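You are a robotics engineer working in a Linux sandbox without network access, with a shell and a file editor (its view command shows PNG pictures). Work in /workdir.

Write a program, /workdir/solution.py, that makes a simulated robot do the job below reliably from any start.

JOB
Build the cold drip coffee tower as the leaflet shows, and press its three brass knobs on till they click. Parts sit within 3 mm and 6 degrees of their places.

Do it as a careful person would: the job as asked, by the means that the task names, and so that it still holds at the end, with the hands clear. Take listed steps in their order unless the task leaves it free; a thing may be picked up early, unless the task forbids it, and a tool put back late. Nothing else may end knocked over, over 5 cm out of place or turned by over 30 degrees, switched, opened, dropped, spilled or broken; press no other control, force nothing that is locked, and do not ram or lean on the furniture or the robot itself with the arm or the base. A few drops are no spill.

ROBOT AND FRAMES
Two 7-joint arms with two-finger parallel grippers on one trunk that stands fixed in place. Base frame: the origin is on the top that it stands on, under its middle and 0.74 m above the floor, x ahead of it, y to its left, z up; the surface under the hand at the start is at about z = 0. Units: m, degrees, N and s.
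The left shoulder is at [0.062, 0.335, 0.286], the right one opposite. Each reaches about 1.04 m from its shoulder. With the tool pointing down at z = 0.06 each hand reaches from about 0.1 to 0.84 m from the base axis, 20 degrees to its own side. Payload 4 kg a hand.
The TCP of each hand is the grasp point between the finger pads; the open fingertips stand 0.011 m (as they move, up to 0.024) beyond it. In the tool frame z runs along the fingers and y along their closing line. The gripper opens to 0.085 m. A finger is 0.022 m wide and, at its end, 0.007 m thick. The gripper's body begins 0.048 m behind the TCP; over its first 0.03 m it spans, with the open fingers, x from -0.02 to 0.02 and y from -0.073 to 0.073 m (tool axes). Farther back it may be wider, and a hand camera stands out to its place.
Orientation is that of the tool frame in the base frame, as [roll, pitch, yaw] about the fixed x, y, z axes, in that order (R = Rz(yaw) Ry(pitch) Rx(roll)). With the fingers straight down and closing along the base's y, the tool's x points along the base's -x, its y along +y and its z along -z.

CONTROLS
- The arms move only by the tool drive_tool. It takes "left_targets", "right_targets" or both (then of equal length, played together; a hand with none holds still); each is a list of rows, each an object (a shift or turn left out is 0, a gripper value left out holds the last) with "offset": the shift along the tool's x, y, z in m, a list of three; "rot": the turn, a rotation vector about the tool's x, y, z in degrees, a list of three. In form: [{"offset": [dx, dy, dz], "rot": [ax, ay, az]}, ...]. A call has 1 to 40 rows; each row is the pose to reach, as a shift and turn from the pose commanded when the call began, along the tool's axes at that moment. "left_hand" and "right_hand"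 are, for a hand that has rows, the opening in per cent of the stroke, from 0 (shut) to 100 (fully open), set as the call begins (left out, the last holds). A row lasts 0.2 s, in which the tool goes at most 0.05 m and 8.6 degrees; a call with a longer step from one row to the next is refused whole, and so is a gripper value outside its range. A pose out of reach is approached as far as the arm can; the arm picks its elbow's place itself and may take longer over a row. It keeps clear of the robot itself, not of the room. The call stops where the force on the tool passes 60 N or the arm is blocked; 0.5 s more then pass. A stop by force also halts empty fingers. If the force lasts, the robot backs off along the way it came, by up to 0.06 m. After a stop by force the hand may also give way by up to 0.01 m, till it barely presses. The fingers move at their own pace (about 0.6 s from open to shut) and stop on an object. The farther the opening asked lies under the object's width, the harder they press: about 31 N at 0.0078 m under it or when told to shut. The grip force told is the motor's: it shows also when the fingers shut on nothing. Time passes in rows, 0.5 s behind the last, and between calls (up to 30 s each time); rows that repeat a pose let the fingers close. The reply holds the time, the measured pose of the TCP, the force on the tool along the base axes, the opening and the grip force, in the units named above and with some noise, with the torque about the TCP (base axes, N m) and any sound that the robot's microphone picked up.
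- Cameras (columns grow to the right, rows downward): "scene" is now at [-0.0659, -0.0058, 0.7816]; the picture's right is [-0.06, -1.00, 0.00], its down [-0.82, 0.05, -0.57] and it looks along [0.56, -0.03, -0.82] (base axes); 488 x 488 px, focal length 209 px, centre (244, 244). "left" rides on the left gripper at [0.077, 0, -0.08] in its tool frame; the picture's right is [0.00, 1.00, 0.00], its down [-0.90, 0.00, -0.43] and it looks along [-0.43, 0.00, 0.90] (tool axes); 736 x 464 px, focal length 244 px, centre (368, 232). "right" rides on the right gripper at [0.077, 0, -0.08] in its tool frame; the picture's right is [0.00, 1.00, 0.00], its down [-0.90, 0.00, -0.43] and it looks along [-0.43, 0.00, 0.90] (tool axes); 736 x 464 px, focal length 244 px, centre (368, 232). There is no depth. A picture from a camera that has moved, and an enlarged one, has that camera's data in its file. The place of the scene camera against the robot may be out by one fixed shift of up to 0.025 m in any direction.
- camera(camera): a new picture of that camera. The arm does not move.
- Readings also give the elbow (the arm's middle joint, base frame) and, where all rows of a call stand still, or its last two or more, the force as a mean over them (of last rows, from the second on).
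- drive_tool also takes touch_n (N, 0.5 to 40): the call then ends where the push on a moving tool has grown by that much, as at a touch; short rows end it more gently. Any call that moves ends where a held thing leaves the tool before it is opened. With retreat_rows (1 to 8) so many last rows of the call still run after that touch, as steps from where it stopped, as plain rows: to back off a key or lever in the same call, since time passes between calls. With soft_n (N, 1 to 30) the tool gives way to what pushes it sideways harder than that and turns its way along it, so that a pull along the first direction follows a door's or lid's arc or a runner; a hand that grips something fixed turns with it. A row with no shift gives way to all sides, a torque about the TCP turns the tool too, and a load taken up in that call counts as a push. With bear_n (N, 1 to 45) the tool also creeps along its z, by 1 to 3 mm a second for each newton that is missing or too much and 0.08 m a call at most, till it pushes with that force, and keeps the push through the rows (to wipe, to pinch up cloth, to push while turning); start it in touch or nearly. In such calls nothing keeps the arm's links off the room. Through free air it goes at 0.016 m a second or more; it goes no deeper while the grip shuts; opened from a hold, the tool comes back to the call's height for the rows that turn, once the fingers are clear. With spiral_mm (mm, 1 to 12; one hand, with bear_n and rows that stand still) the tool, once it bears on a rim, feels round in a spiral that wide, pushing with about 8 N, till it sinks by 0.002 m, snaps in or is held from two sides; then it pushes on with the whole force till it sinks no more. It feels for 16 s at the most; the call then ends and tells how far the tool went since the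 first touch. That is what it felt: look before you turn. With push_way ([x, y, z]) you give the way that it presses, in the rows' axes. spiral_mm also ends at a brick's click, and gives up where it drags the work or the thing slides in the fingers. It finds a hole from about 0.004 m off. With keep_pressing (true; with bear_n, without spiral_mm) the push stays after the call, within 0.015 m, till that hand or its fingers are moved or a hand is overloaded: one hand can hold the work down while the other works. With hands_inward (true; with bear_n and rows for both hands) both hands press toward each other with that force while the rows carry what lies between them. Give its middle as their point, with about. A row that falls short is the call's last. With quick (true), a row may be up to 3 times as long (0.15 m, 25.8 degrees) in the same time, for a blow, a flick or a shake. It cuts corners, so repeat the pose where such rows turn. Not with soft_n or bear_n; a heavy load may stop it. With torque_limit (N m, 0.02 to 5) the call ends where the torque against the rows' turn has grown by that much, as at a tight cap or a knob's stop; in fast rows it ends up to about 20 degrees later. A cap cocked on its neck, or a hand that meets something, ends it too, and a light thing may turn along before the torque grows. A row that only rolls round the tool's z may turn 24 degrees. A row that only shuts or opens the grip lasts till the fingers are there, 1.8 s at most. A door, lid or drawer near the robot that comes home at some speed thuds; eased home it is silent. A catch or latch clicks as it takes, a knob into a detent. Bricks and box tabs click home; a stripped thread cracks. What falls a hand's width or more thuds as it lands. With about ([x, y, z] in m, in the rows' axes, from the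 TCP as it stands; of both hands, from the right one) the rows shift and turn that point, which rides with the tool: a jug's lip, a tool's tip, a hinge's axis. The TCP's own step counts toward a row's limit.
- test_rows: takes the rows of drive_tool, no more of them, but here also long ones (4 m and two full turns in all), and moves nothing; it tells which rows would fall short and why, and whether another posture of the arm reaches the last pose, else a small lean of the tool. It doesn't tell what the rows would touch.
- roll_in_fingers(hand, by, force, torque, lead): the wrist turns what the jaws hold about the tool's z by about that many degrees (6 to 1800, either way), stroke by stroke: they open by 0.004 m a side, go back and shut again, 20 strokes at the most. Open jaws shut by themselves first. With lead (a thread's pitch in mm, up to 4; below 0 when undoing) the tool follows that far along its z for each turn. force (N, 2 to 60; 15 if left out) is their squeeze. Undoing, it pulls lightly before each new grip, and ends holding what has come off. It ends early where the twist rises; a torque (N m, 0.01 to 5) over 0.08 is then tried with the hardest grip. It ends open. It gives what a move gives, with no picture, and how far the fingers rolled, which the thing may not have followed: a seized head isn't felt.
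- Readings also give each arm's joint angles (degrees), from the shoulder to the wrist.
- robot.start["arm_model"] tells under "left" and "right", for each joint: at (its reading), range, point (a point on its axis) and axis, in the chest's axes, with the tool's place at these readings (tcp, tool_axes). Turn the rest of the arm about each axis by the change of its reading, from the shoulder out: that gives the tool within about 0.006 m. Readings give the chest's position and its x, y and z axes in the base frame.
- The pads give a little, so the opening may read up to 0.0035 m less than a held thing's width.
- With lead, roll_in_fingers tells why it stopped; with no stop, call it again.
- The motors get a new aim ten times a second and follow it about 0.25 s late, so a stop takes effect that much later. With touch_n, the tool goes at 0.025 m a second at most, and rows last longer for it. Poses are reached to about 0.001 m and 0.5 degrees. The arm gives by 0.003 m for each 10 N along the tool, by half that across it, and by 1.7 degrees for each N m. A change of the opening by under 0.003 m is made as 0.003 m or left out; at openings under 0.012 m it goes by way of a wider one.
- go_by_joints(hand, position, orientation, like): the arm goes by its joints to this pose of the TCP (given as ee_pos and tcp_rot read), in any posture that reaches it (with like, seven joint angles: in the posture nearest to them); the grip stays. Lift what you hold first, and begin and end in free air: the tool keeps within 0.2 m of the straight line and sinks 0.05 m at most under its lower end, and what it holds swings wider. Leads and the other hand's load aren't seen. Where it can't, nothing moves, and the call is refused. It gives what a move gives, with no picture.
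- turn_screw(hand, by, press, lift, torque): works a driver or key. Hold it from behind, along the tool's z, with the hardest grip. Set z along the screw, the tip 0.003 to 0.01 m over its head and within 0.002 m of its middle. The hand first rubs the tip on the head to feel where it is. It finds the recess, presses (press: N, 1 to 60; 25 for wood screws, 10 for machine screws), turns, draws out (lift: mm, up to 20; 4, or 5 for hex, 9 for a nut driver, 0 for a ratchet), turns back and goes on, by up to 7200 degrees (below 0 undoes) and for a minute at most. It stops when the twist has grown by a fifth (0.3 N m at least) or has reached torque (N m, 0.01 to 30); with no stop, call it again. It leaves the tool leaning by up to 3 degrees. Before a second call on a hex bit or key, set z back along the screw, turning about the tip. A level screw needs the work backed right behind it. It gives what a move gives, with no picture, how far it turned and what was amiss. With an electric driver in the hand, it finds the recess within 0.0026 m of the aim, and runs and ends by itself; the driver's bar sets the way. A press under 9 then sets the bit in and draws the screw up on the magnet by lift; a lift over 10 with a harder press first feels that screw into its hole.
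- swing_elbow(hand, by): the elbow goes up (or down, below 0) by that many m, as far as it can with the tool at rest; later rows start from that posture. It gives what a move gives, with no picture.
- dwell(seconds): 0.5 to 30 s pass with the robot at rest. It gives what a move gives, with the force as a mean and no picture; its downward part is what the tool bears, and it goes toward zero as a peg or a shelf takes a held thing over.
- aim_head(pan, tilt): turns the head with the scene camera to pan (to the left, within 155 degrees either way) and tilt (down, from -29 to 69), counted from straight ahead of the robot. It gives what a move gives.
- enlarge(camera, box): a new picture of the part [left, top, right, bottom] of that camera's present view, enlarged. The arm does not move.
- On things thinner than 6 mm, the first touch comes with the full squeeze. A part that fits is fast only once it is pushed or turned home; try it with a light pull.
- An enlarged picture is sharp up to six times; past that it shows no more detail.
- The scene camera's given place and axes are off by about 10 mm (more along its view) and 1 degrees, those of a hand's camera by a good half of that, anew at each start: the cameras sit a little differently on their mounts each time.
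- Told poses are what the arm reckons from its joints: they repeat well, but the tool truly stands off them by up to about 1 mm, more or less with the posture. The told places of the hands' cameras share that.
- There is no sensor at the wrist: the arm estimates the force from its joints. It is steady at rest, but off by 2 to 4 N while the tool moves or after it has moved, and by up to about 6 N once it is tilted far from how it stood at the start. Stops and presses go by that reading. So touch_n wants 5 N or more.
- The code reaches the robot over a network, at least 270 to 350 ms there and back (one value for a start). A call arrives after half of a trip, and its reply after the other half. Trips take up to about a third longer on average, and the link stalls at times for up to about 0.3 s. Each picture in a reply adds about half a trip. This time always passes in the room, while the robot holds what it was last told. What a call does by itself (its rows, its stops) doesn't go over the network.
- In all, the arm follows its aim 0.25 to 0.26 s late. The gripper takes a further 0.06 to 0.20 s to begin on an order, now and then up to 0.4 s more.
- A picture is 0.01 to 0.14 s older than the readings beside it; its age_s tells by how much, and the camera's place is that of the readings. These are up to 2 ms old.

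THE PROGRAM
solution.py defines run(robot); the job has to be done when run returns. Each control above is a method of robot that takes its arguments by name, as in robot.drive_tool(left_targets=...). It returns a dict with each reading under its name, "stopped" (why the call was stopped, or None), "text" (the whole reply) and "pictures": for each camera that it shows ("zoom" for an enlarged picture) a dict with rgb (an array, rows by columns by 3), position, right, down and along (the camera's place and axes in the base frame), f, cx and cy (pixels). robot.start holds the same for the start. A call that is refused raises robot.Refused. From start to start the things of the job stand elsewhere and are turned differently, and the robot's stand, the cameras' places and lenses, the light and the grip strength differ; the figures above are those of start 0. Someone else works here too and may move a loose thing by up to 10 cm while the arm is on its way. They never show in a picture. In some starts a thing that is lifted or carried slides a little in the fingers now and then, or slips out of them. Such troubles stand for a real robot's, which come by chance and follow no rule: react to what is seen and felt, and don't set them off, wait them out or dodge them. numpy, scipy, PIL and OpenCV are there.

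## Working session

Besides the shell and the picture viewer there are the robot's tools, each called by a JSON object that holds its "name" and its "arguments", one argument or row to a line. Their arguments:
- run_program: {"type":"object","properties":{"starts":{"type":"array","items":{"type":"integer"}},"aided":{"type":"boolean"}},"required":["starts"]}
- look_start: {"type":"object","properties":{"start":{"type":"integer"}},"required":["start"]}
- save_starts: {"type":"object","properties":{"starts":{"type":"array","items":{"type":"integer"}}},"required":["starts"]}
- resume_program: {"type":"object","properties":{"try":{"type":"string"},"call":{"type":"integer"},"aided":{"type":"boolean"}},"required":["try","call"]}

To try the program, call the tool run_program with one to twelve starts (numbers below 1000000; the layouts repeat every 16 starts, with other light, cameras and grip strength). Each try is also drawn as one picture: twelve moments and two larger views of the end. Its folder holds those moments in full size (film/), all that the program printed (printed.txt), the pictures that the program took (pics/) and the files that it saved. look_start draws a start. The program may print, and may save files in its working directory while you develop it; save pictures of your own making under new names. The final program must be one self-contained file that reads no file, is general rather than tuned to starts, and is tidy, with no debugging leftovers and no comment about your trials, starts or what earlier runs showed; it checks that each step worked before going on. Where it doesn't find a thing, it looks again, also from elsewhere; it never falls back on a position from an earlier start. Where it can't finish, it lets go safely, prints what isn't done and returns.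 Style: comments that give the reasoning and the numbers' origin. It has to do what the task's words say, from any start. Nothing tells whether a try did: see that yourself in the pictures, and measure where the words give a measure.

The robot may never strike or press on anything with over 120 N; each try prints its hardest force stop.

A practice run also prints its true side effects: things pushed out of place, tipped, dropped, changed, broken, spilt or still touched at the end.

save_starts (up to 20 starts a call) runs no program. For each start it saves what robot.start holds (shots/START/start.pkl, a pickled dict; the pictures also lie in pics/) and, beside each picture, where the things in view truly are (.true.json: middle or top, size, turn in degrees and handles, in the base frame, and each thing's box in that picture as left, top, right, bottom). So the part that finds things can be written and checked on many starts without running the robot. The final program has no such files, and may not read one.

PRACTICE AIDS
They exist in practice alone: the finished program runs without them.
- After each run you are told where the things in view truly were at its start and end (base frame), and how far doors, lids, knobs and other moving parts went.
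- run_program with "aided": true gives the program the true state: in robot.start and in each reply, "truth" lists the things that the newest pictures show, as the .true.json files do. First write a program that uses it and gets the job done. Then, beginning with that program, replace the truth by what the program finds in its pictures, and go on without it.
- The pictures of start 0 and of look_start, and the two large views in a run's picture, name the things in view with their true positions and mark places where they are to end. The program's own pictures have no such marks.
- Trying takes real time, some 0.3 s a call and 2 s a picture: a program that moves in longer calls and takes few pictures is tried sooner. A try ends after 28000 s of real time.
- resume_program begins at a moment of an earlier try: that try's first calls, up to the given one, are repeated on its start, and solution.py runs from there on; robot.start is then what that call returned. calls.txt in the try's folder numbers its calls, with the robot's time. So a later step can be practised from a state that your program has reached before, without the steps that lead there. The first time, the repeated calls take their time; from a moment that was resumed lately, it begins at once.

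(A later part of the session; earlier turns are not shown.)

```bash
cd /workdir; cat dev/lib.py dev/base.py dev/e6.py dev/t2.py
```

```text
import glob,pickle,sys,os
src=''.join(open(f).read() for f in sorted(glob.glob('/workdir/src/[0-9]*.py')))
exec(compile(src,'/workdir/dev/all.py','exec'),globals()); open('/workdir/dev/all.py','w').write(src)
NAMES={'long post':LONG_POST,'short post':SHORT_POST,'tower shelf':SHELF,'coffee beaker':BEAKER,'amber grounds cup':CUP,'spreader sieve':SIEVE,'blue water bowl':BOWL,'valve needle':NEEDLE,'bowl lid':LID,'brass knob':KNOB,'tower base':BASE}
def load(f,cam):
    d=pickle.load(open(f,'rb')); v=View(d['pic'],cam,Pose(d['p'],d['R']),d['w']); v.truth=d.get('truth'); v.file=f; return v
def from_truth(t):
    s=NAMES[t['name']]; R=turn(UP*t['yaw']); return Thing(s,Pose(np.array(t['centre'])-R@s.middle,R))
def draw(v,things,others=(),sc=1,crop=None):
    im=cv2.resize(v.rgb,None,fx=sc,fy=sc,interpolation=cv2.INTER_CUBIC)
    for t in things:
        for p in v.edges(t,others)[1]: cv2.circle(im,tuple(int(round(c)) for c in (p+.5)*sc-.5),1,(255,0,255),-1)
    if crop:
        c=((v.project(things[0].middle)+.5)*sc).astype(int); im=cv2.copyMakeBorder(im,crop,crop,crop,crop,0); c=np.clip(c,0,v.size*sc-1)
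        im=im[c[1]+crop//2:c[1]+crop//2+crop,c[0]+crop//2:c[0]+crop//2+crop].copy()
    return im
def save(name,ims,cols):
    ims=list(ims)
    while len(ims)%cols: ims.append(ims[0]*0)
    cv2.imwrite(name,np.vstack([np.hstack(ims[i:i+cols]) for i in range(0,len(ims),cols)])[:,:,::-1])
def label(im,s):
    cv2.putText(im,s,(2,12),0,.42,(255,255,0),1); return im
np.set_printoptions(precision=2,suppress=True,linewidth=200)
def calib(run):
    cam=Camera(); V=[load(f,cam) for f in sorted(glob.glob(run+'/*cal[012].pkl'))]
    o=V[0].tool.p*[1,1,0]+UP*MAT; b=Thing(BASE,Pose(o,turn(UP*135)))
    refine(b,V,[.01,.01,1e-4,.1,.1,2],reach=.008,calibrate=True); refine(b,V,[.01,.01,1e-4,.1,.1,2],reach=.002,calibrate=True)
    ring=b.pose.out(circle(0,.012,.12,0,.005)[0]); px=np.vstack([v.sample(v.smooth,v.project(ring)[None])[0][v.shows(v.project(ring))&~v.blocked(ring,[])] for v in V])
    px=px[px.min(1)>.7*px.max(1)]; cam.white=np.median(px[px.sum(1)>=np.median(px.sum(1))],0)
    return cam,b,V
def calib2(run):
    cam,b,V=calib(run); S=[load(f,cam) for f in sorted(glob.glob(run+'/survey*.pkl'))]
    refine(b,V+S,[.01,.01,1e-4,.1,.1,2],reach=.004,calibrate=True)
    return cam,b,V,S
def draw2(v,t,others=(),size=380):
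    pts,px,ac=v.edges(t,others); near=max(1.3,.5*MM*v.f/norm(t.middle-v.pose.p))
    gap,clear=v.nearest_edges(px,ac,.6*near); ok=(np.abs(gap)<near)&(clear>.3)
    lo,hi=px.min(0),px.max(0); c=(lo+hi)/2; sc=size/((hi-lo).max()*1.15)
    M=np.array([[sc,0,size/2-sc*c[0]],[0,sc,size/2-sc*c[1]]]); im=cv2.warpAffine(v.rgb,M,(size,size),flags=cv2.INTER_CUBIC)
    im=(255*(im/255.)**.7).astype(np.uint8)
    for p,o in zip(px,ok): cv2.circle(im,tuple(int(round(x)) for x in M@[*p,1]),1,(0,255,0) if o else (255,0,255),-1)
    return im
import numpy as np, cv2, json, pickle, os, time
from scipy.spatial.transform import Rotation as Rot
def Rrpy(r): return Rot.from_euler('xyz', r, degrees=True).as_matrix()
def rpy(R): return Rot.from_matrix(R).as_euler('xyz', degrees=True).tolist()
def Rdown(yaw):
    # yaw: direction (deg) in which the camera looks (= -tool x)
    return Rot.from_euler('z', yaw, degrees=True).as_matrix() @ np.diag([-1., 1, -1])
def log(*a):
    with open('log.txt','a') as f: print(*a,file=f)
class D:
    def __init__(s, robot):
        s.r = robot; s.last = robot.start; s.n = 0
    def pose(s, h):
        return np.array(s.last[h+'_ee_pos'], float), Rrpy(s.last[h+'_tcp_rot'])
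    def rows(s, h, p, R, step=0.04, astep=7.5, hold=0):
        p0, R0 = s.pose(h)
        d = R0.T @ (np.array(p) - p0); rv = Rot.from_matrix(R0.T @ R).as_rotvec(degrees=True)
        n = max(1, int(np.ceil(max(np.linalg.norm(d)/step, np.linalg.norm(rv)/astep))))
        rows = [dict(offset=(d*i/n).tolist(), rot=(rv*i/n).tolist()) for i in range(1, n+1)]
        return rows + [rows[-1]]*hold
    def move(s, h, p, R=None, grip=None, step=0.04, astep=7.5, hold=0, **kw):
        if R is None: R = s.pose(h)[1]
        rows = s.rows(h, p, R, step, astep, hold)
        kw[h+'_targets'] = rows
        if grip is not None: kw[h+'_hand'] = grip
        s.last = s.r.drive_tool(**kw)
        log('move', h, np.round(p, 4), '->', s.last[h+'_ee_pos'], s.last[h+'_tcp_rot'], 'F', s.last[h+'_wrist_force'], 'w', s.last[h+'_width'], 'q', s.last[h+'_joint angles'], s.last['stopped'], 't', s.last['time_s'])
        return s.last
    def joints(s, h, p, R, like=None):
        kw = {} if like is None else dict(like=like)
        s.last = s.r.go_by_joints(hand=h, position=list(map(float, p)), orientation=rpy(R), **kw)
        log('joints', h, s.last[h+'_ee_pos'], s.last[h+'_tcp_rot'], s.last[h+'_joint angles'], s.last['stopped'], s.last['time_s'])
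    def ik(s, h, p, R, q0):
        m = s.r.start['arm_model'][h] if 'arm_model' in s.r.start else None
        return ik(m, p, R, q0)
    def zoom(s, cam, P, half=None, z=6):
        pic = s.pic[cam]
        v = np.array(P) - pic['position']
        u = pic['cx'] + pic['f']*(v@pic['right'])/(v@pic['along']); w = pic['cy'] + pic['f']*(v@pic['down'])/(v@pic['along'])
        H, W = pic['rgb'].shape[:2]
        a, b = W/z/2, H/z/2
        u = min(max(u, a), W-a); w = min(max(w, b), H-b)
        return s.r.enlarge(camera=cam, box=[int(u-a), int(w-b), int(u-a)+int(2*a+.5), int(w-b)+int(2*b+.5)])['pictures']['zoom']
    def cam(s, cam):
        if not hasattr(s, 'pic'): s.pic = {}
        r = s.r.camera(camera=cam); s.pic[cam] = r['pictures'][cam]
        return s.pic[cam]
    def keep(s, name, pic, h):
        pickle.dump(dict(pic=pic, p=s.pose(h)[0], R=s.pose(h)[1], q=s.last[h+'_joint angles'], w=s.last[h+'_width']), open(name+'.pkl', 'wb'))
        cv2.imwrite(name+'.png', pic['rgb'][:, :, ::-1])
def fk(m, q):
    R = np.eye(3); t = np.zeros(3); ax=[]; pt=[]
    for a, c, d in zip(m['axis'], m['point'], np.radians(np.array(q) - m['at'])):
        a = np.array(a)/np.linalg.norm(a); c = np.array(c)
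        ax.append(R@a); pt.append(R@c+t)
        Q = Rot.from_rotvec(a*d).as_matrix()
        t = t + R@(c - Q@c); R = R@Q
    off = np.array([0,0,0.2858])
    return R@np.array(m['tcp'])+t+off, R@np.array(m['tool_axes']).T, np.array(ax), np.array(pt)+off
def ik(m, p, R, q0):
    q = np.array(q0, float); rg = np.array(m['range'])
    for i in range(200):
        pp, RR, ax, pt = fk(m, q)
        e = np.r_[np.array(p)-pp, 0.3*Rot.from_matrix(R@RR.T).as_rotvec()]
        if np.linalg.norm(e) < 1e-4: break
        J = np.vstack([np.cross(ax, pp-pt).T, 0.3*ax.T])
        dq = J.T@np.linalg.solve(J@J.T+1e-4*np.eye(6), e)
        dq *= min(1, 0.2/np.abs(dq).max())
        q = np.clip(q+np.degrees(dq), rg[:,0]+2, rg[:,1]-2)
    return q, np.linalg.norm(e)
CAMP = np.array([0.077, 0, -0.08])
def view(P, dist, yaw, tilt, up=0):
    # tool pose with camera axis (raised by up deg) through P; tilt = tool tilt towards looking direction
    R = Rdown(yaw) @ Rot.from_euler('y', -tilt, degrees=True).as_matrix()
    a = np.radians(25.5-up)
    al = R @ np.array([-np.sin(a), 0, np.cos(a)])
    return np.array(P) - dist*al - R@CAMP, R

MR = np.array([[0,-0.9029,-0.4299],[1,0,0],[0,-0.4299,0.9029]])
def shot(d, name, P=None, z=1, box=None, h='right'):
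    if box is None:
        p, R = d.pose(h)
        v = (R@MR).T @ (np.array(P) - p - R@CAMP)
        u = 368+244.2*v[0]/v[2]; w = 232+244.2*v[1]/v[2]
        a, b = 368/z, 232/z
        u = min(max(u, a), 736-a); w = min(max(w, b), 464-b)
        box = [int(u-a), int(w-b), int(u-a)+int(2*a+.5), int(w-b)+int(2*b+.5)]
    r = d.r.enlarge(camera=h, box=box)
    pic = r['pictures']['zoom']
    pickle.dump(dict(pic=pic, p=d.pose(h)[0], R=d.pose(h)[1], q=d.last[h+'_joint angles'], w=d.last[h+'_width'], truth=r.get('truth')), open(name+'.pkl', 'wb'))
    log('shot', name, pic['position'], pic['age_s'])
    return r
class Tr(D):
    def __init__(s, robot):
        D.__init__(s, robot); s.cmd = s.pose('right')
    def go(s, p, R=None, step=0.04, astep=7.5, hold=0, grip=None, tag='', **kw):
        p0, R0 = s.cmd
        if R is None: R = R0
        d = R0.T @ (np.array(p) - p0); rv = Rot.from_matrix(R0.T @ R).as_rotvec(degrees=True)
        n = max(1, int(np.ceil(max(np.linalg.norm(d)/step, np.linalg.norm(rv)/astep))))
        rows = [dict(offset=(d*i/n).tolist(), rot=(rv*i/n).tolist()) for i in range(1, n+1)]
        if grip is not None: kw['right_hand'] = grip
        t0 = s.last['time_s']
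        s.last = s.r.drive_tool(right_targets=rows+[rows[-1]]*hold, **kw)
        s.cmd = (np.array(p, float), R)
        pm, Rm = s.pose('right')
        log(tag, np.round(p,4), 'err', ((pm-p)*1000).round(1), Rot.from_matrix(Rm@R.T).as_rotvec(degrees=True).round(2), 'F', s.last['right_wrist_force'], 'w', s.last['right_width'], s.last['right_grip_force'], s.last['stopped'], round(s.last['time_s']-t0,1), [l for l in s.last['text'].split('\n') if not l.startswith(('left','right','chest','head','time','truth'))])
        if s.last['stopped']: s.cmd = (pm, R)
        return s.last

U = np.array([-1,1,0])/2**.5; VV = np.array([-1,-1,0])/2**.5; Z=np.array([0,0,1.])
SH=np.array([.06,-.33,0])
def tip(w): return 0.011+np.sqrt(0.057**2-(w/2-0.005)**2)-0.043
def boxes(w):
    t=tip(w); B=[]
    for s in(-1,1):
        for (x,y0,y1,z0,z1) in((.011,w/2,w/2+.008,t-.038,t),(.014,w/2,w/2+.022,t-.065,t-.03),(.02,0,max(w/2+.03,.062),-.11,t-.058)):
            B.append(([-x,min(s*y0,s*y1),z0],[x,max(s*y0,s*y1),z1]))
    B+=[([-.045,-.045,-.35],[.045,.045,-.085]),([.02,-.015,-.115],[.095,.015,-.068]),([-.065,-.02,-.115],[-.02,.02,-.07])]
    return np.array(B)
def cloud(c,r,z0,z1):
    a=np.linspace(0,2*np.pi,max(8,int(r*900)),endpoint=False)
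    return np.array([[c[0]+r*np.cos(t),c[1]+r*np.sin(t),z] for t in a for z in np.linspace(z0,z1,max(2,int((z1-z0)/.012)+1))])
def clear(P,p,R,w):
    q=(P-p)@R; B=boxes(w)
    d=np.maximum(np.maximum(B[:,0][:,None]-q,q-B[:,1][:,None]),0)
    return np.linalg.norm(d,axis=2).min()
def heading(p): return np.degrees(np.arctan2(p[1]-SH[1],p[0]-SH[0]))
class E(Tr):
    def __init__(s,r):
        Tr.__init__(s,r); s.k=0; s.yaw=135.; s.bias=np.zeros(3)
    def to(s,p,yaw=None,tilt=0,**kw):
        if yaw is not None:
            while abs(yaw-s.yaw)>170:
                s.yaw+=np.sign(yaw-s.yaw)*120; s.go(s.cmd[0],Rdown(s.yaw),tag='turn')
            s.yaw=yaw
        R=Rdown(s.yaw)@Rot.from_euler('y',-tilt,degrees=True).as_matrix()
        return s.go(np.array(p)-s.bias,R,**kw)
    def go(s,p,R=None,**kw):
        r=Tr.go(s,p,R,**kw); pm,Rm=s.pose('right')
        if r['stopped']: s.cmd=(pm,Rm if np.linalg.norm(Rot.from_matrix(Rm@s.cmd[1].T).as_rotvec())>.03 else s.cmd[1]); s.bias=np.zeros(3)
        elif 'bear_n' not in kw and np.linalg.norm(pm-p)>.003 and abs(r['right_wrist_force'][2])<7:
            s.cmd=(pm,s.cmd[1]); s.bias=np.zeros(3); r=Tr.go(s,p,R,tag='again')
        return r
    def sync(s): s.bias=s.pose('right')[0]-s.cmd[0]
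    def snap(s,name,P=None,z=2,box=None):
        s.k+=1; r=shot(s,f'{s.k:02d}_{name}',P,z,box); s.T=r['truth']; s.known(); return r['truth']
    def known(s):
        names={t['name'] for t in s.T}
        log('   T',[(t['name'][:9],t['centre'],t['tilt']) for t in s.T if not any(o['name']==t['name'] and np.abs(np.array(o['centre'])-t['centre']).max()<.0015 and abs(o['tilt']-t['tilt'])<2 for o in s.all)])
        for t in s.T:
            same=[o for o in s.all if o['name']==t['name']]
            n={'long post':3,'short post':3,'brass knob':3,'tower shelf':2}.get(t['name'],1)
            near=[o for o in same if np.linalg.norm(np.array(o['centre'])-t['centre'])<.01]
            if near: near[0].update(t)
            elif len(same)<n: s.all.append(dict(t))
            else:
                lost=[o for o in same if not any(k['name']==o['name'] and np.linalg.norm(np.array(o['centre'])-k['centre'])<.01 for k in s.T)]
                cand=[o for o in lost if o is s.cur] or lost
                if cand: min(cand,key=lambda o:np.linalg.norm(np.array(o['centre'])-t['centre'])).update(t)
def run(robot):
    d=E(robot); d.all=[]; d.cur=None; d.T=robot.start['truth']; d.known()
    O=np.array([.4742,-.1348,0]); d.yaw=135.; d.cmd=(d.cmd[0],Rdown(135))
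    for k,yaw in enumerate((90,180,270)):
        d.to([.36,-.02,.33],yaw,grip=47)
        for j,box in enumerate(([170,40,330,200],)):
            r=robot.camera(camera='scene'); pic=r['pictures']['scene']
            v=np.array([.36,-.02,.45])-pic['position']; u=pic['cx']+pic['f']*(v@pic['right'])/(v@pic['along']); w=pic['cy']+pic['f']*(v@pic['down'])/(v@pic['along'])
            r=robot.enlarge(camera='scene',box=[int(u)-70,int(w)-70,int(u)+70,int(w)+70]); pickle.dump(dict(pic=r['pictures']['zoom'],p=d.pose('right')[0],R=d.pose('right')[1]),open(f'wrist{k}.pkl','wb'))
    p,RR=view([0.36,-.02,0.45],0.42,-70,65)
    try:
        d.joints('left',p,RR)
        for k,yaw in enumerate((290,200,110)):
            d.to([.36,-.02,.33],yaw,hold=1)
            r=robot.enlarge(camera='left',box=[184,116,552,348]); pickle.dump(dict(pic=r['pictures']['zoom'],p=d.pose('right')[0],R=d.pose('right')[1]),open(f'side{k}.pkl','wb'))
        d.joints('left',[0.28,0.56,0.36],Rdown(0))
    except robot.Refused as e: log('refused',e)
    d.snap('all',box=[0,0,736,464])
    pins=[(0,.046),(.048,-.004),(-.048,-.004)]
    def at(x,y,z): return O+x*U+y*VV+z*Z
    # name, foot place, place yaw, TCP over foot, width, opening, entry depth
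    job=[('coffee beaker',at(0,0,.023),180,.070,.056,.085,.006)]
    job+=[('long post',at(*p,.028),y,.095,.016,.040,.015) for p,y in zip(pins,(225,135,135))]
    job+=[('tower shelf',at(0,.038,.128),135,.0165,.040,.062,.025),('amber grounds cup',at(0,0,.122),180,.054,.054,.085,.016),('spreader sieve',at(0,0,.140),180,.066,.014,.040,.044)]
    job+=[('short post',at(*p,.138),y,.085,.016,.040,.015) for p,y in zip(pins,(225,135,135))]
    job+=[('tower shelf',at(0,.038,.222),135,.0165,.040,.062,.022)]
    job+=[('brass knob',at(*p,.232),y,.028,.018,.040,.012) for p,y in zip(pins,(225,135,135))]
    job+=[('blue water bowl',at(0,0,.216),180,.064,.058,.085,.016),('valve needle',at(0,0,.205),180,.081,.014,.040,.09),('bowl lid',at(0,0,.286),180,.038,.014,.040,.006)]
    done=[]; top=.245; job=job[11:]; third=dict(name='brass knob',centre=[0,0,0])
    for name,place,pyaw,gz,w,op,depth in job:
      for attempt in range(3):
        log('=====',name,attempt,d.last['time_s'])
        cand=[t for t in d.all if t['name']==name and not any(t is k for k in done)]
        cand=[t for t in cand if t['centre'][2]<.1]
        if not cand: log('none'); break
        t=min(cand,key=lambda t:np.linalg.norm(np.array(t['centre'])-O)); d.cur=t
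        safe=max(top,.27 if t['centre'][1]<-.25 else .14)+.045
        def plan():
            c=np.array(t['centre']); h=t['size'][2]
            g=np.array([c[0],c[1],c[2]-h/2+gz])
            if name=='tower shelf':
                a=np.radians(t['yaw']-135); g[:2]+=.028*np.array([np.cos(a+1.25*np.pi),np.sin(a+1.25*np.pi)])
            P=[cloud(o['centre'],o['size'][0]/2,*o['foot_top_z']) for o in d.all if o is not t and 'leaflet' not in o['name']]+[cloud(O,.075,.008,.043),cloud(O,.09,.12,.25)]
            P=np.vstack(P); best=None
            r=np.linalg.norm((g-SH)[:2]); hd=heading(g)
            for yaw in ([t['yaw']] if name=='tower shelf' else np.arange(hd+60,hd+301,10)):
                tilt=0
                if r>.69:
                    if abs(yaw-hd-180)>1: continue
                    tilt=-min(25,(r-.67)*200)
                R=Rdown(yaw)@Rot.from_euler('y',-tilt,degrees=True).as_matrix()
                sc=min(clear(P,g,R,op),.03)-abs(yaw-pyaw)*2e-5
                if (g-O)@VV>.09: sc+=.01*(-R[:,0]@VV)
                if best is None or sc>best[0]: best=(sc,yaw,tilt)
            return g,best
        if t['tilt']>25: log('lying'); break
        g,(sc,yaw,tilt)=plan()
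        d.to([*d.pose('right')[0][:2],safe],tag='rise')
        d.to([*g[:2],safe],yaw,tilt,grip=op/.00085,tag='over')
        hz=t['foot_top_z'][1]+.05
        d.to([*g[:2],hz],tilt=tilt,hold=1,tag='hover'); d.sync()
        d.snap('pre',t['centre'],2)
        if t['tilt']>25: log('lying'); break
        g2,(sc,yaw2,tilt2)=plan()
        if np.linalg.norm(g2-g)>.004:
            log('MOVED',g,g2); g,yaw,tilt=g2,yaw2,tilt2
            d.to([*d.pose('right')[0][:2],safe]); d.to([*g[:2],safe],yaw,tilt); d.to([*g[:2],hz],tilt=tilt,hold=1); d.sync(); d.snap('pre',t['centre'],2)
        d.to(g,tilt=tilt,step=.01,touch_n=10,tag='down')
        d.go(d.cmd[0],grip=0,hold=2,tag='shut')
        if abs(d.last['right_width']-w)>.005:
            log('BAD GRIP'); d.go(d.cmd[0],grip=op/.00085,hold=2); d.to([*g[:2],safe],tilt=tilt); d.snap('miss',t['centre'],1); continue
        carry=max(top,.14)+gz+.03
        d.to([*g[:2],g[2]+.05],tilt=tilt,step=.02,tag='lift0')
        d.snap('lift',box=[184,170,552,402])
        d.to([*g[:2],carry],tilt=tilt,tag='lift')
        def lost():
            if d.last['right_width']>w-.006: return False
            log('LOST'); d.go(d.cmd[0],grip=100,hold=4); d.snap('lost',t['centre'],1); d.r.camera(camera='scene'); return True
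        if lost(): continue
        Rp=Rdown(pyaw); Rg=Rdown(yaw)@Rot.from_euler('y',-tilt,degrees=True).as_matrix()
        foot=np.array([g[0],g[1],g[2]-gz])
        goal=place+gz*Z
        d.to([*goal[:2],carry],pyaw,tilt,tag='carry')
        if lost(): continue
        d.to(goal+(depth+.02)*Z,tilt=tilt,hold=1,tag='hover2'); d.sync()
        if lost(): continue
        d.snap('hand',box=[184,170,552,402] if name!='tower shelf' else [100,126,636,464])
        c=np.array(t['centre']); pm=d.pose('right')[0]
        want=pm-(gz-t['size'][2]/2)*Z-(.028*VV if name=='tower shelf' else 0)
        off=c-want; log('in hand off',(off*1000).round(1),'tilt',t['tilt'],'yaw',t['yaw'])
        if np.abs(off).max()>.0018 and np.abs(off).max()<.03: goal=goal-off
        d.to(goal+(depth+.004)*Z,tilt=tilt,step=.01,tag='near')
        d.to(goal-.005*Z,tilt=tilt,step=.004,touch_n=8,tag='insert')
        if d.pose('right')[0][2]>goal[2]+(.004 if name not in('valve needle','spreader sieve') else .022):
            d.go(d.cmd[0],hold=4,bear_n=10,spiral_mm=4,tag='spiral'); d.cmd=(d.pose('right')[0],d.cmd[1]); d.bias=np.zeros(3)
        if name=='brass knob':
            d.go(d.cmd[0],hold=6,bear_n=12,tag='press12'); d.go(d.cmd[0],hold=6,bear_n=20,tag='press20'); d.go(d.cmd[0],hold=6,bear_n=28,tag='press28'); d.cmd=(d.pose('right')[0],d.cmd[1]); d.bias=np.zeros(3)
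        log('end z rel',(d.pose('right')[0]-goal)*1000)
        d.go(d.cmd[0],grip=(w+.011)/.00085,hold=2,tag='open')
        pm=d.pose('right')[0]
        top=max(top,place[2]+t['size'][2])
        d.cmd=(pm,d.cmd[1]); d.to([*pm[:2],place[2]+t['size'][2]+.04],tilt=tilt,step=.02,tag='up')
        d.go(d.cmd[0]+.015*Z,grip=100,hold=2)
        d.snap('after',place+t['size'][2]/2*Z,1.6)
        done.append(t); break
    d.to([*O[:2],.42])
from lib import *
import time
KIT=[(SHELF,2),(BOWL,1),(CUP,1),(LID,1),(NEEDLE,1),(SHORT_POST,3),(KNOB,3),(SIEVE,1),(LONG_POST,3),(BEAKER,1)]
for run in sorted(glob.glob('/workdir/runs/008_*'))[int(sys.argv[1])::int(sys.argv[2])]:
    cam,b,V,S=calib2(run)
    T=[t for t in S[0].truth]
    print(run[-11:],round(bearing(b.pose.R[:,0]),2),cam.error[:3]*1e3,np.degrees(cam.error[3:]))
    spots=b.pose.out(grid(np.arange(-7,8)*TILE,np.arange(-3,4)*TILE,[0]))
    others=[b]
    for shape,n in KIT:
        t0=time.time(); F=search(shape,S,spots,others,n); out=''
        for m,t in F:
            c=[(norm(t.middle-k['centre']),k) for v in S for k in v.truth if NAMES.get(k['name']) is shape]
            e,k=min(c,key=lambda x:x[0])
            out+=f" | {m:.2f} {((t.middle-k['centre'])*1e3).round(1)} t{t.tilt:.0f}/{k['tilt']}"
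            if m>.4: others.append(t)
        G=search(shape,S,spots,others,1) if len(sys.argv)>3 else []
        out+=''.join(f'   FALSE {m:.2f}' for m,t in G)
        print(f'   {shape.name:10s} {time.time()-t0:4.1f}s',out,flush=True)
```

```bash
cd /workdir/dev; export OMP_NUM_THREADS=1; (python t2.py 0 2 > /tmp/t2a.txt &  python t2.py 1 2 > /tmp/t2b.txt; wait); cat /tmp/t2a.txt /tmp/t2b.txt
```

```text
/008_start1 135.06 [ 1.85  5.63 -4.37] [ 0.54 -0.54  0.36]
   shelf       8.7s  | 0.88 [0.3 0.3 0.3] t0/0 | 0.86 [-0.3  1.1  0.1] t1/0
   bowl        3.0s  | 0.87 [ 0.3  1.  -0.2] t0/0
   cup         5.0s  | 0.92 [ 0.3  0.3 -0.8] t0/0
   lid         3.2s  | 0.89 [0.7 0.2 0.4] t0/0
   needle      0.5s  | 0.78 [-0.3  0.7 -1.2] t0/0
   short post  2.7s  | 0.89 [-0.  -0.1  0. ] t0/0 | 0.86 [-0.2  0.7 -0.2] t0/0 | 0.84 [-0.1 -0.2 -0.2] t0/0
   knob        3.3s  | 0.89 [ 0.1  0.4 -0.7] t1/0 | 0.85 [-0.6  0.7 -0.8] t1/0 | 0.32 [  58.5 -305.8   -7.9] t11/0
   sieve       3.0s  | 0.90 [ 0.7  0.3 -1. ] t1/0
   long post   8.4s  | 0.87 [ 0.8 -0.4 -0.5] t0/0 | 0.82 [ 0.8 -0.5 -0.3] t0/0 | 0.43 [  3.3 -26.6 -12.3] t1/0
   beaker      4.4s  | 0.67 [ 0.4 -0.2  2.5] t0/0
008_start11 134.97 [-3.53 -4.4   6.69] [-0.15  0.14 -0.11]
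   shelf       7.1s  | 0.85 [-0.  -0.1  0.3] t0/0 | 0.85 [-0.3 -0.4 -0.2] t0/0
   bowl        2.3s  | 0.83 [ 0.3  0.2 -0.3] t0/0
   cup         3.1s  | 0.83 [-0.4 -0.   0.1] t1/0
   lid         2.3s  | 0.84 [ 0.5 -0.4  1. ] t2/0
   needle      0.4s  | 0.78 [-0.3 -0.8 -1. ] t0/0
   short post  2.4s  | 0.85 [-0.4 -0.2  0.5] t0/0 | 0.84 [-0.2 -0.5  0.5] t0/0 | 0.82 [-0.2 -0.4  0.6] t0/0
   knob        0.8s  | 0.87 [ 57.8 -16.8  -0.4] t1/0 | 0.82 [-0.3  0.1 -0.3] t1/0 | 0.81 [ 0.2  0.2 -0.4] t0/0
   sieve       2.4s  | 0.87 [-0.1 -0.2 -0.4] t0/0
   long post   4.7s  | 0.90 [-0.1 -0.6 -0. ] t0/0 | 0.85 [-0.4 -0.6 -0.3] t0/0 | 0.81 [-0.2 -0.6 -0.3] t0/0
   beaker      5.3s  | 0.74 [ 0.2 -1.   1. ] t0/0
008_start16 134.97 [-0.62  4.86 -4.52] [ 0.06  0.11 -0.14]
   shelf       6.9s  | 0.88 [0.2 0.6 0.5] t0/0 | 0.87 [-0.1  0.1  0.5] t0/0
   bowl        2.1s  | 0.89 [-0.1 -0.  -0.4] t0/0
   cup         4.3s  | 0.89 [ 0.5 -0.2 -0.8] t0/0
   lid         3.6s  | 0.85 [0.1 0.7 0.3] t1/0
   needle      0.6s  | 0.77 [-0.5  0.  -0.5] t0/0
   short post  3.3s  | 0.88 [-0.2  0.4  0.6] t0/0 | 0.88 [-0.1  0.1  0.3] t0/0 | 0.86 [-0.1  0.3  0.5] t0/0
   knob        0.6s  | 0.86 [ 0.2  0.8 -0.1] t1/0 | 0.84 [-133.9   -3.9    0. ] t1/0 | 0.81 [0.5 0.3 0. ] t0/0
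   sieve       2.2s  | 0.84 [ 0.3 -0.3 -1.1] t1/0
   long post   3.3s  | 0.90 [-0.  -0.1 -0.5] t0/0 | 0.85 [-0.1 -0.1 -0.5] t0/0 | 0.82 [-0.2  0.  -0.6] t0/0
   beaker      3.9s  | 0.63 [-0.9 -2.   1.2] t12/15
/008_start3 135.13 [-1.48 -0.41  8.55] [0.58 0.42 0.12]
   shelf       4.3s  | 0.85 [-0.9 -0.5  0.1] t0/0 | 0.83 [-0.   1.4  0.6] t0/0
   bowl        2.1s  | 0.87 [-0.8 -0.   0.5] t0/0
   cup         2.8s  | 0.86 [-0.6  0.6 -0. ] t0/0
   lid         2.3s  | 0.87 [ 0.2 -0.6  2.6] t1/0
   needle      0.3s  | 0.78 [-1.2 -0.2 -0.5] t1/0
   short post  2.2s  | 0.86 [-0.8 -0.6  0.1] t0/0 | 0.85 [-0.7 -0.1  0.5] t0/0 | 0.84 [-0.7 -0.4  0.2] t0/0
   knob        0.6s  | 0.89 [-0.7 -0.   0.1] t1/0 | 0.86 [-1.  -0.4 -0.4] t2/0 | 0.86 [-39.9  17.2  -0.4] t1/0
   sieve       2.6s  | 0.84 [-0.1  0.4 -0.3] t0/0
   long post   3.6s  | 0.86 [-0.2  0.4  0.1] t0/0 | 0.83 [-0.4  0.8 -0.3] t0/0 | 0.80 [-0.3  0.6 -0.1] t0/0
   beaker      5.2s  | 0.62 [0.5 0.4 1.7] t0/0
/008_start4 135.02 [ 1.93 -2.07 -0.96] [ 0.17 -0.38 -0.19]
   shelf       5.2s  | 0.85 [-0.4  0.1  0.7] t0/0 | 0.84 [-0.7 -0.7  0.6] t0/0
   bowl        2.1s  | 0.80 [-0.3 -0.5  0.3] t0/0
   cup         2.9s  | 0.80 [-0.5 -0.9 -0.3] t1/0
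   lid         2.0s  | 0.84 [-0.5 -0.2  0.8] t1/0
   needle      0.4s  | 0.74 [-0.9 -1.  -0.8] t0/0
   short post  2.1s  | 0.85 [-0.9 -0.5  0.6] t0/0 | 0.82 [-0.8 -0.7  0.3] t0/0 | 0.81 [-0.7 -0.5  0.8] t0/0
   knob        0.6s  | 0.86 [-0.8 -0.7 -0.3] t0/0 | 0.85 [-0.2 -0.6 -0.2] t1/0 | 0.84 [-0.3 -0.3  0.2] t1/0
   sieve       2.1s  | 0.84 [-0.1  0.1 -0.4] t0/0
   long post   4.0s  | 0.86 [-0.4 -0.6  0.4] t0/0 | 0.81 [-0.7 -0.5 -0. ] t0/0 | 0.81 [-0.6 -0.6  0.2] t0/0
   beaker      3.9s  | 0.73 [-0.4  0.3  1.6] t0/0
/008_start7 134.96 [ 5.64 -1.2   1.09] [ 0.1   0.42 -0.26]
   shelf       4.5s  | 0.85 [ 0.1 -1.2  0. ] t0/0 | 0.83 [-0.1 -0.8  0. ] t0/0
   bowl        1.6s  | 0.78 [ 0.  -0.7  0.3] t0/0
   cup         2.4s  | 0.81 [-0.4 -1.1 -0.6] t0/0
   lid         2.3s  | 0.81 [ 0.6 -1.2  1.4] t2/0
   needle      0.4s  | 0.75 [-0.2 -1.5 -0.7] t0/0
   short post  2.1s  | 0.82 [-0.1 -0.8  0.9] t0/0 | 0.82 [ 0.2 -1.1  0.5] t0/0 | 0.80 [ 0.2 -0.9  1. ] t0/0
   knob        0.5s  | 0.86 [ 0.5 -0.6  0.1] t1/0 | 0.82 [  47.  -156.2    0.4] t1/0 | 0.82 [ 0.5 -0.8 -0.1] t1/0
   sieve       2.2s  | 0.80 [ 0.1 -0.9  0.5] t14/13
   long post   3.5s  | 0.86 [-0.1 -1.3 -0. ] t0/0 | 0.81 [-0.5 -1.2 -0.6] t0/0 | 0.80 [-0.3 -1.3 -0.4] t0/0
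   beaker      3.7s  | 0.66 [ 0.1 -0.9  1.6] t0/0
008_start10 134.94 [ 1.32 -0.34 -3.87] [-0.44 -0.66  0.34]
   shelf       9.3s  | 0.88 [0.6 0.1 0.2] t0/0 | 0.86 [-0.1 -0.2  0.4] t0/0
   bowl        2.6s  | 0.88 [ 0.7 -0.1 -0.3] t0/0
   cup         4.2s  | 0.78 [ 0.1 -1.  -0.6] t1/0
   lid         3.4s  | 0.85 [ 0.1 -0.5  0.4] t1/0
   needle      0.4s  | 0.73 [ 0.3 -0.2 -0.6] t0/0
   short post  2.6s  | 0.85 [0.3 0.2 0.5] t0/0 | 0.83 [0.5 0.1 0.4] t0/0 | 0.83 [0.4 0.3 0.6] t0/0
   knob        0.7s  | 0.83 [20.2 37.4 -0.1] t1/0 | 0.83 [ 0.1  0.5 -0.7] t2/0 | 0.81 [ 0.1  0.9 -0.3] t1/0
   sieve       3.0s  | 0.74 [-0.1 -0.6 -0.9] t14/15
   long post   8.2s  | 0.82 [ 0.4 -0.7 -0.5] t0/0 | 0.80 [ 0.4 -0.6 -0.3] t0/0 | 0.47 [-459.9  328.1   -6.3] t7/0
   beaker      4.1s  | 0.68 [ 0.8 -0.3 -0.1] t0/0
008_start15 135.01 [ 4.71  2.85 -0.84] [-0.24  0.41 -0.36]
   shelf       7.0s  | 0.86 [-0.6 -0.2  0.4] t0/0 | 0.83 [-0.   0.9  0.2] t0/0
   bowl        2.1s  | 0.83 [-0.6 -0.   0.3] t0/0
   cup         3.7s  | 0.67 [-0.3  0.  -0.2] t0/0
   lid         3.1s  | 0.85 [-0.5  0.6  0.5] t0/0
   needle      0.4s  | 0.75 [-0.2  0.2 -0.7] t1/0
   short post  2.9s  | 0.87 [-0.6  0.3  0.6] t0/0 | 0.84 [-0.4  0.1  0.6] t0/0 | 0.82 [-0.4 -0.1  0.6] t0/0
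   knob        0.7s  | 0.85 [-73.8 -40.3  -0. ] t1/0 | 0.83 [-0.9 -0.1  0.1] t0/0 | 0.74 [-0.7  0.6  0. ] t1/0
   sieve       2.8s  | 0.80 [-0.5 -0.  -1.7] t0/0
   long post   4.6s  | 0.86 [-0.2  0.1 -0.4] t0/0 | 0.81 [-0.4  0.3 -0.5] t0/0 | 0.80 [-0.3  0.2 -0.5] t0/0
   beaker      5.0s  | 0.69 [-0.9  0.6  1.1] t0/0
008_start22 134.99 [-0.38  3.34  4.  ] [-0.09  0.21 -0.16]
   shelf       7.9s  | 0.84 [0.2 0.  0.4] t0/0 | 0.83 [-0.8 -0.6  0.6] t0/0
   bowl        1.8s  | 0.84 [ 0.3 -0.5  0.1] t0/0
   cup         3.8s  | 0.64 [-0.5 -0.2  0.1] t0/0
   lid         3.4s  | 0.82 [-0.2  0.   0.5] t1/0
   needle      0.5s  | 0.76 [-0.4 -0.2 -0.7] t1/0
   short post  2.8s  | 0.85 [-0.1  0.2  0.2] t0/0 | 0.82 [-1.1  0.   0.2] t0/0 | 0.81 [-0.1  0.1  0.2] t0/0
   knob        0.9s  | 0.87 [ 0.2 -0.4  0.1] t1/0 | 0.86 [-0.3  0.1 -0. ] t0/0 | 0.85 [-88.2  -6.8  -0.1] t1/0
   sieve       5.9s  | 0.75 [-0.4 -0.  -0.9] t20/21
   long post   6.9s  | 0.82 [-0.2 -0.1  0. ] t0/0 | 0.79 [-1.  -0.1  0. ] t0/0 | 0.39 [  2.5 -27.2  -7.2] t1/0
   beaker      7.7s  | 0.58 [-1.5 -0.2  1.3] t10/11
008_start30 135.03 [ 0.09 -3.82 -7.02] [ 0.09  0.13 -0.1 ]
   shelf       5.1s  | 0.87 [-0.3  0.1  0.1] t0/0 | 0.85 [-0.7  0.4  0.3] t0/0
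   bowl        1.8s  | 0.88 [-0.3 -0.2 -0.3] t0/0
   cup         2.5s  | 0.92 [-0.5  0.1 -1. ] t0/0
   lid         1.9s  | 0.85 [-0.9 -0.4  0.8] t1/0
   needle      0.3s  | 0.76 [-0.5  0.3 -0.9] t0/0
   short post  2.1s  | 0.84 [-1.1  0.1  0.4] t0/0 | 0.82 [-0.1 -0.5  0.5] t0/0 | 0.78 [-0.   0.3  0.6] t0/0
   knob        0.6s  | 0.88 [-0.9  0.3 -0.3] t1/0 | 0.85 [  56.  -117.     0.3] t0/0 | 0.83 [-0.7  0.  -0.1] t1/0
   sieve       2.4s  | 0.69 [-0.2 -0.3  0. ] t14/15
   long post   3.8s  | 0.90 [-0.7  0.5  0.1] t0/0 | 0.85 [-0.8  0.5 -0.4] t0/0 | 0.83 [-1.  -0.3 -0.5] t0/0
   beaker      5.5s  | 0.71 [-0.2  0.1  0.8] t0/0
/008_start5 135.08 [ 0.16 -6.27 15.1 ] [0.23 0.62 0.1 ]
   shelf       5.4s  | 0.83 [-1.1 -0.7  0.2] t0/0 | 0.83 [-0.2  0.7  0.5] t0/0
   bowl        1.8s  | 0.82 [-0.9 -0.7  0.3] t0/0
   cup         2.9s  | 0.81 [-0.7  0.6 -0.6] t1/0
   lid         2.3s  | 0.83 [-0.7  0.2  1. ] t1/0
   needle      0.3s  | 0.74 [-1.  -0.6 -0.6] t0/0
   short post  1.9s  | 0.84 [-0.9 -0.4  0.9] t0/0 | 0.83 [-0.7 -0.8  1.2] t1/0 | 0.82 [-0.8 -0.6  1. ] t0/0
   knob        1.9s  | 0.83 [-1.  -0.2 -0.2] t3/0 | 0.82 [-0.4  0.1 -0.1] t1/0 | 0.27 [ 361.2 -233.3   -6.2] t23/0
   sieve       1.7s  | 0.81 [-0.7 -0.1  0.1] t0/0
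   long post   6.7s  | 0.82 [-0.5 -0.1 -0.1] t0/0 | 0.78 [-0.4 -0.3 -0.5] t0/0 | 0.41 [-318.8  294.8   -2.9] t15/0
   beaker      3.8s  | 0.69 [-0.2  0.6  0.3] t1/0
/008_start8 135.12 [-2.92 -3.02  7.99] [ 0.13 -0.8   0.45]
   shelf       4.4s  | 0.85 [-0.6  0.4  0.4] t0/0 | 0.83 [-0.7  1.   0.2] t0/0
   bowl        1.8s  | 0.86 [-0.7  1.1 -0.4] t0/0
   cup         2.7s  | 0.88 [-1.   1.4 -1.2] t0/0
   lid         4.3s  | 0.83 [-1.3  0.5 -0.2] t1/0
   needle      0.3s  | 0.77 [-1.1  0.9 -0.8] t1/0
   short post  1.9s  | 0.84 [-1.5  0.4  0.4] t1/0 | 0.82 [-0.4 -0.1  0.7] t0/0 | 0.79 [-0.4  0.7  0.6] t0/0
   knob        0.5s  | 0.84 [-1.   0.2 -0.1] t1/0 | 0.83 [-1.6  0.7 -0.5] t1/0 | 0.80 [-0.9  0.2 -0.1] t1/0
   sieve       2.0s  | 0.84 [ 0.7 -0.1 -3.4] t1/0
   long post   3.1s  | 0.86 [-1.   1.1  0. ] t0/0 | 0.85 [-1.1  0.1 -0.5] t0/0 | 0.81 [-1.1  1.  -0.4] t0/0
   beaker      6.7s  | 0.54 [ 1.6 -0.3 -2.5] t3/0
```

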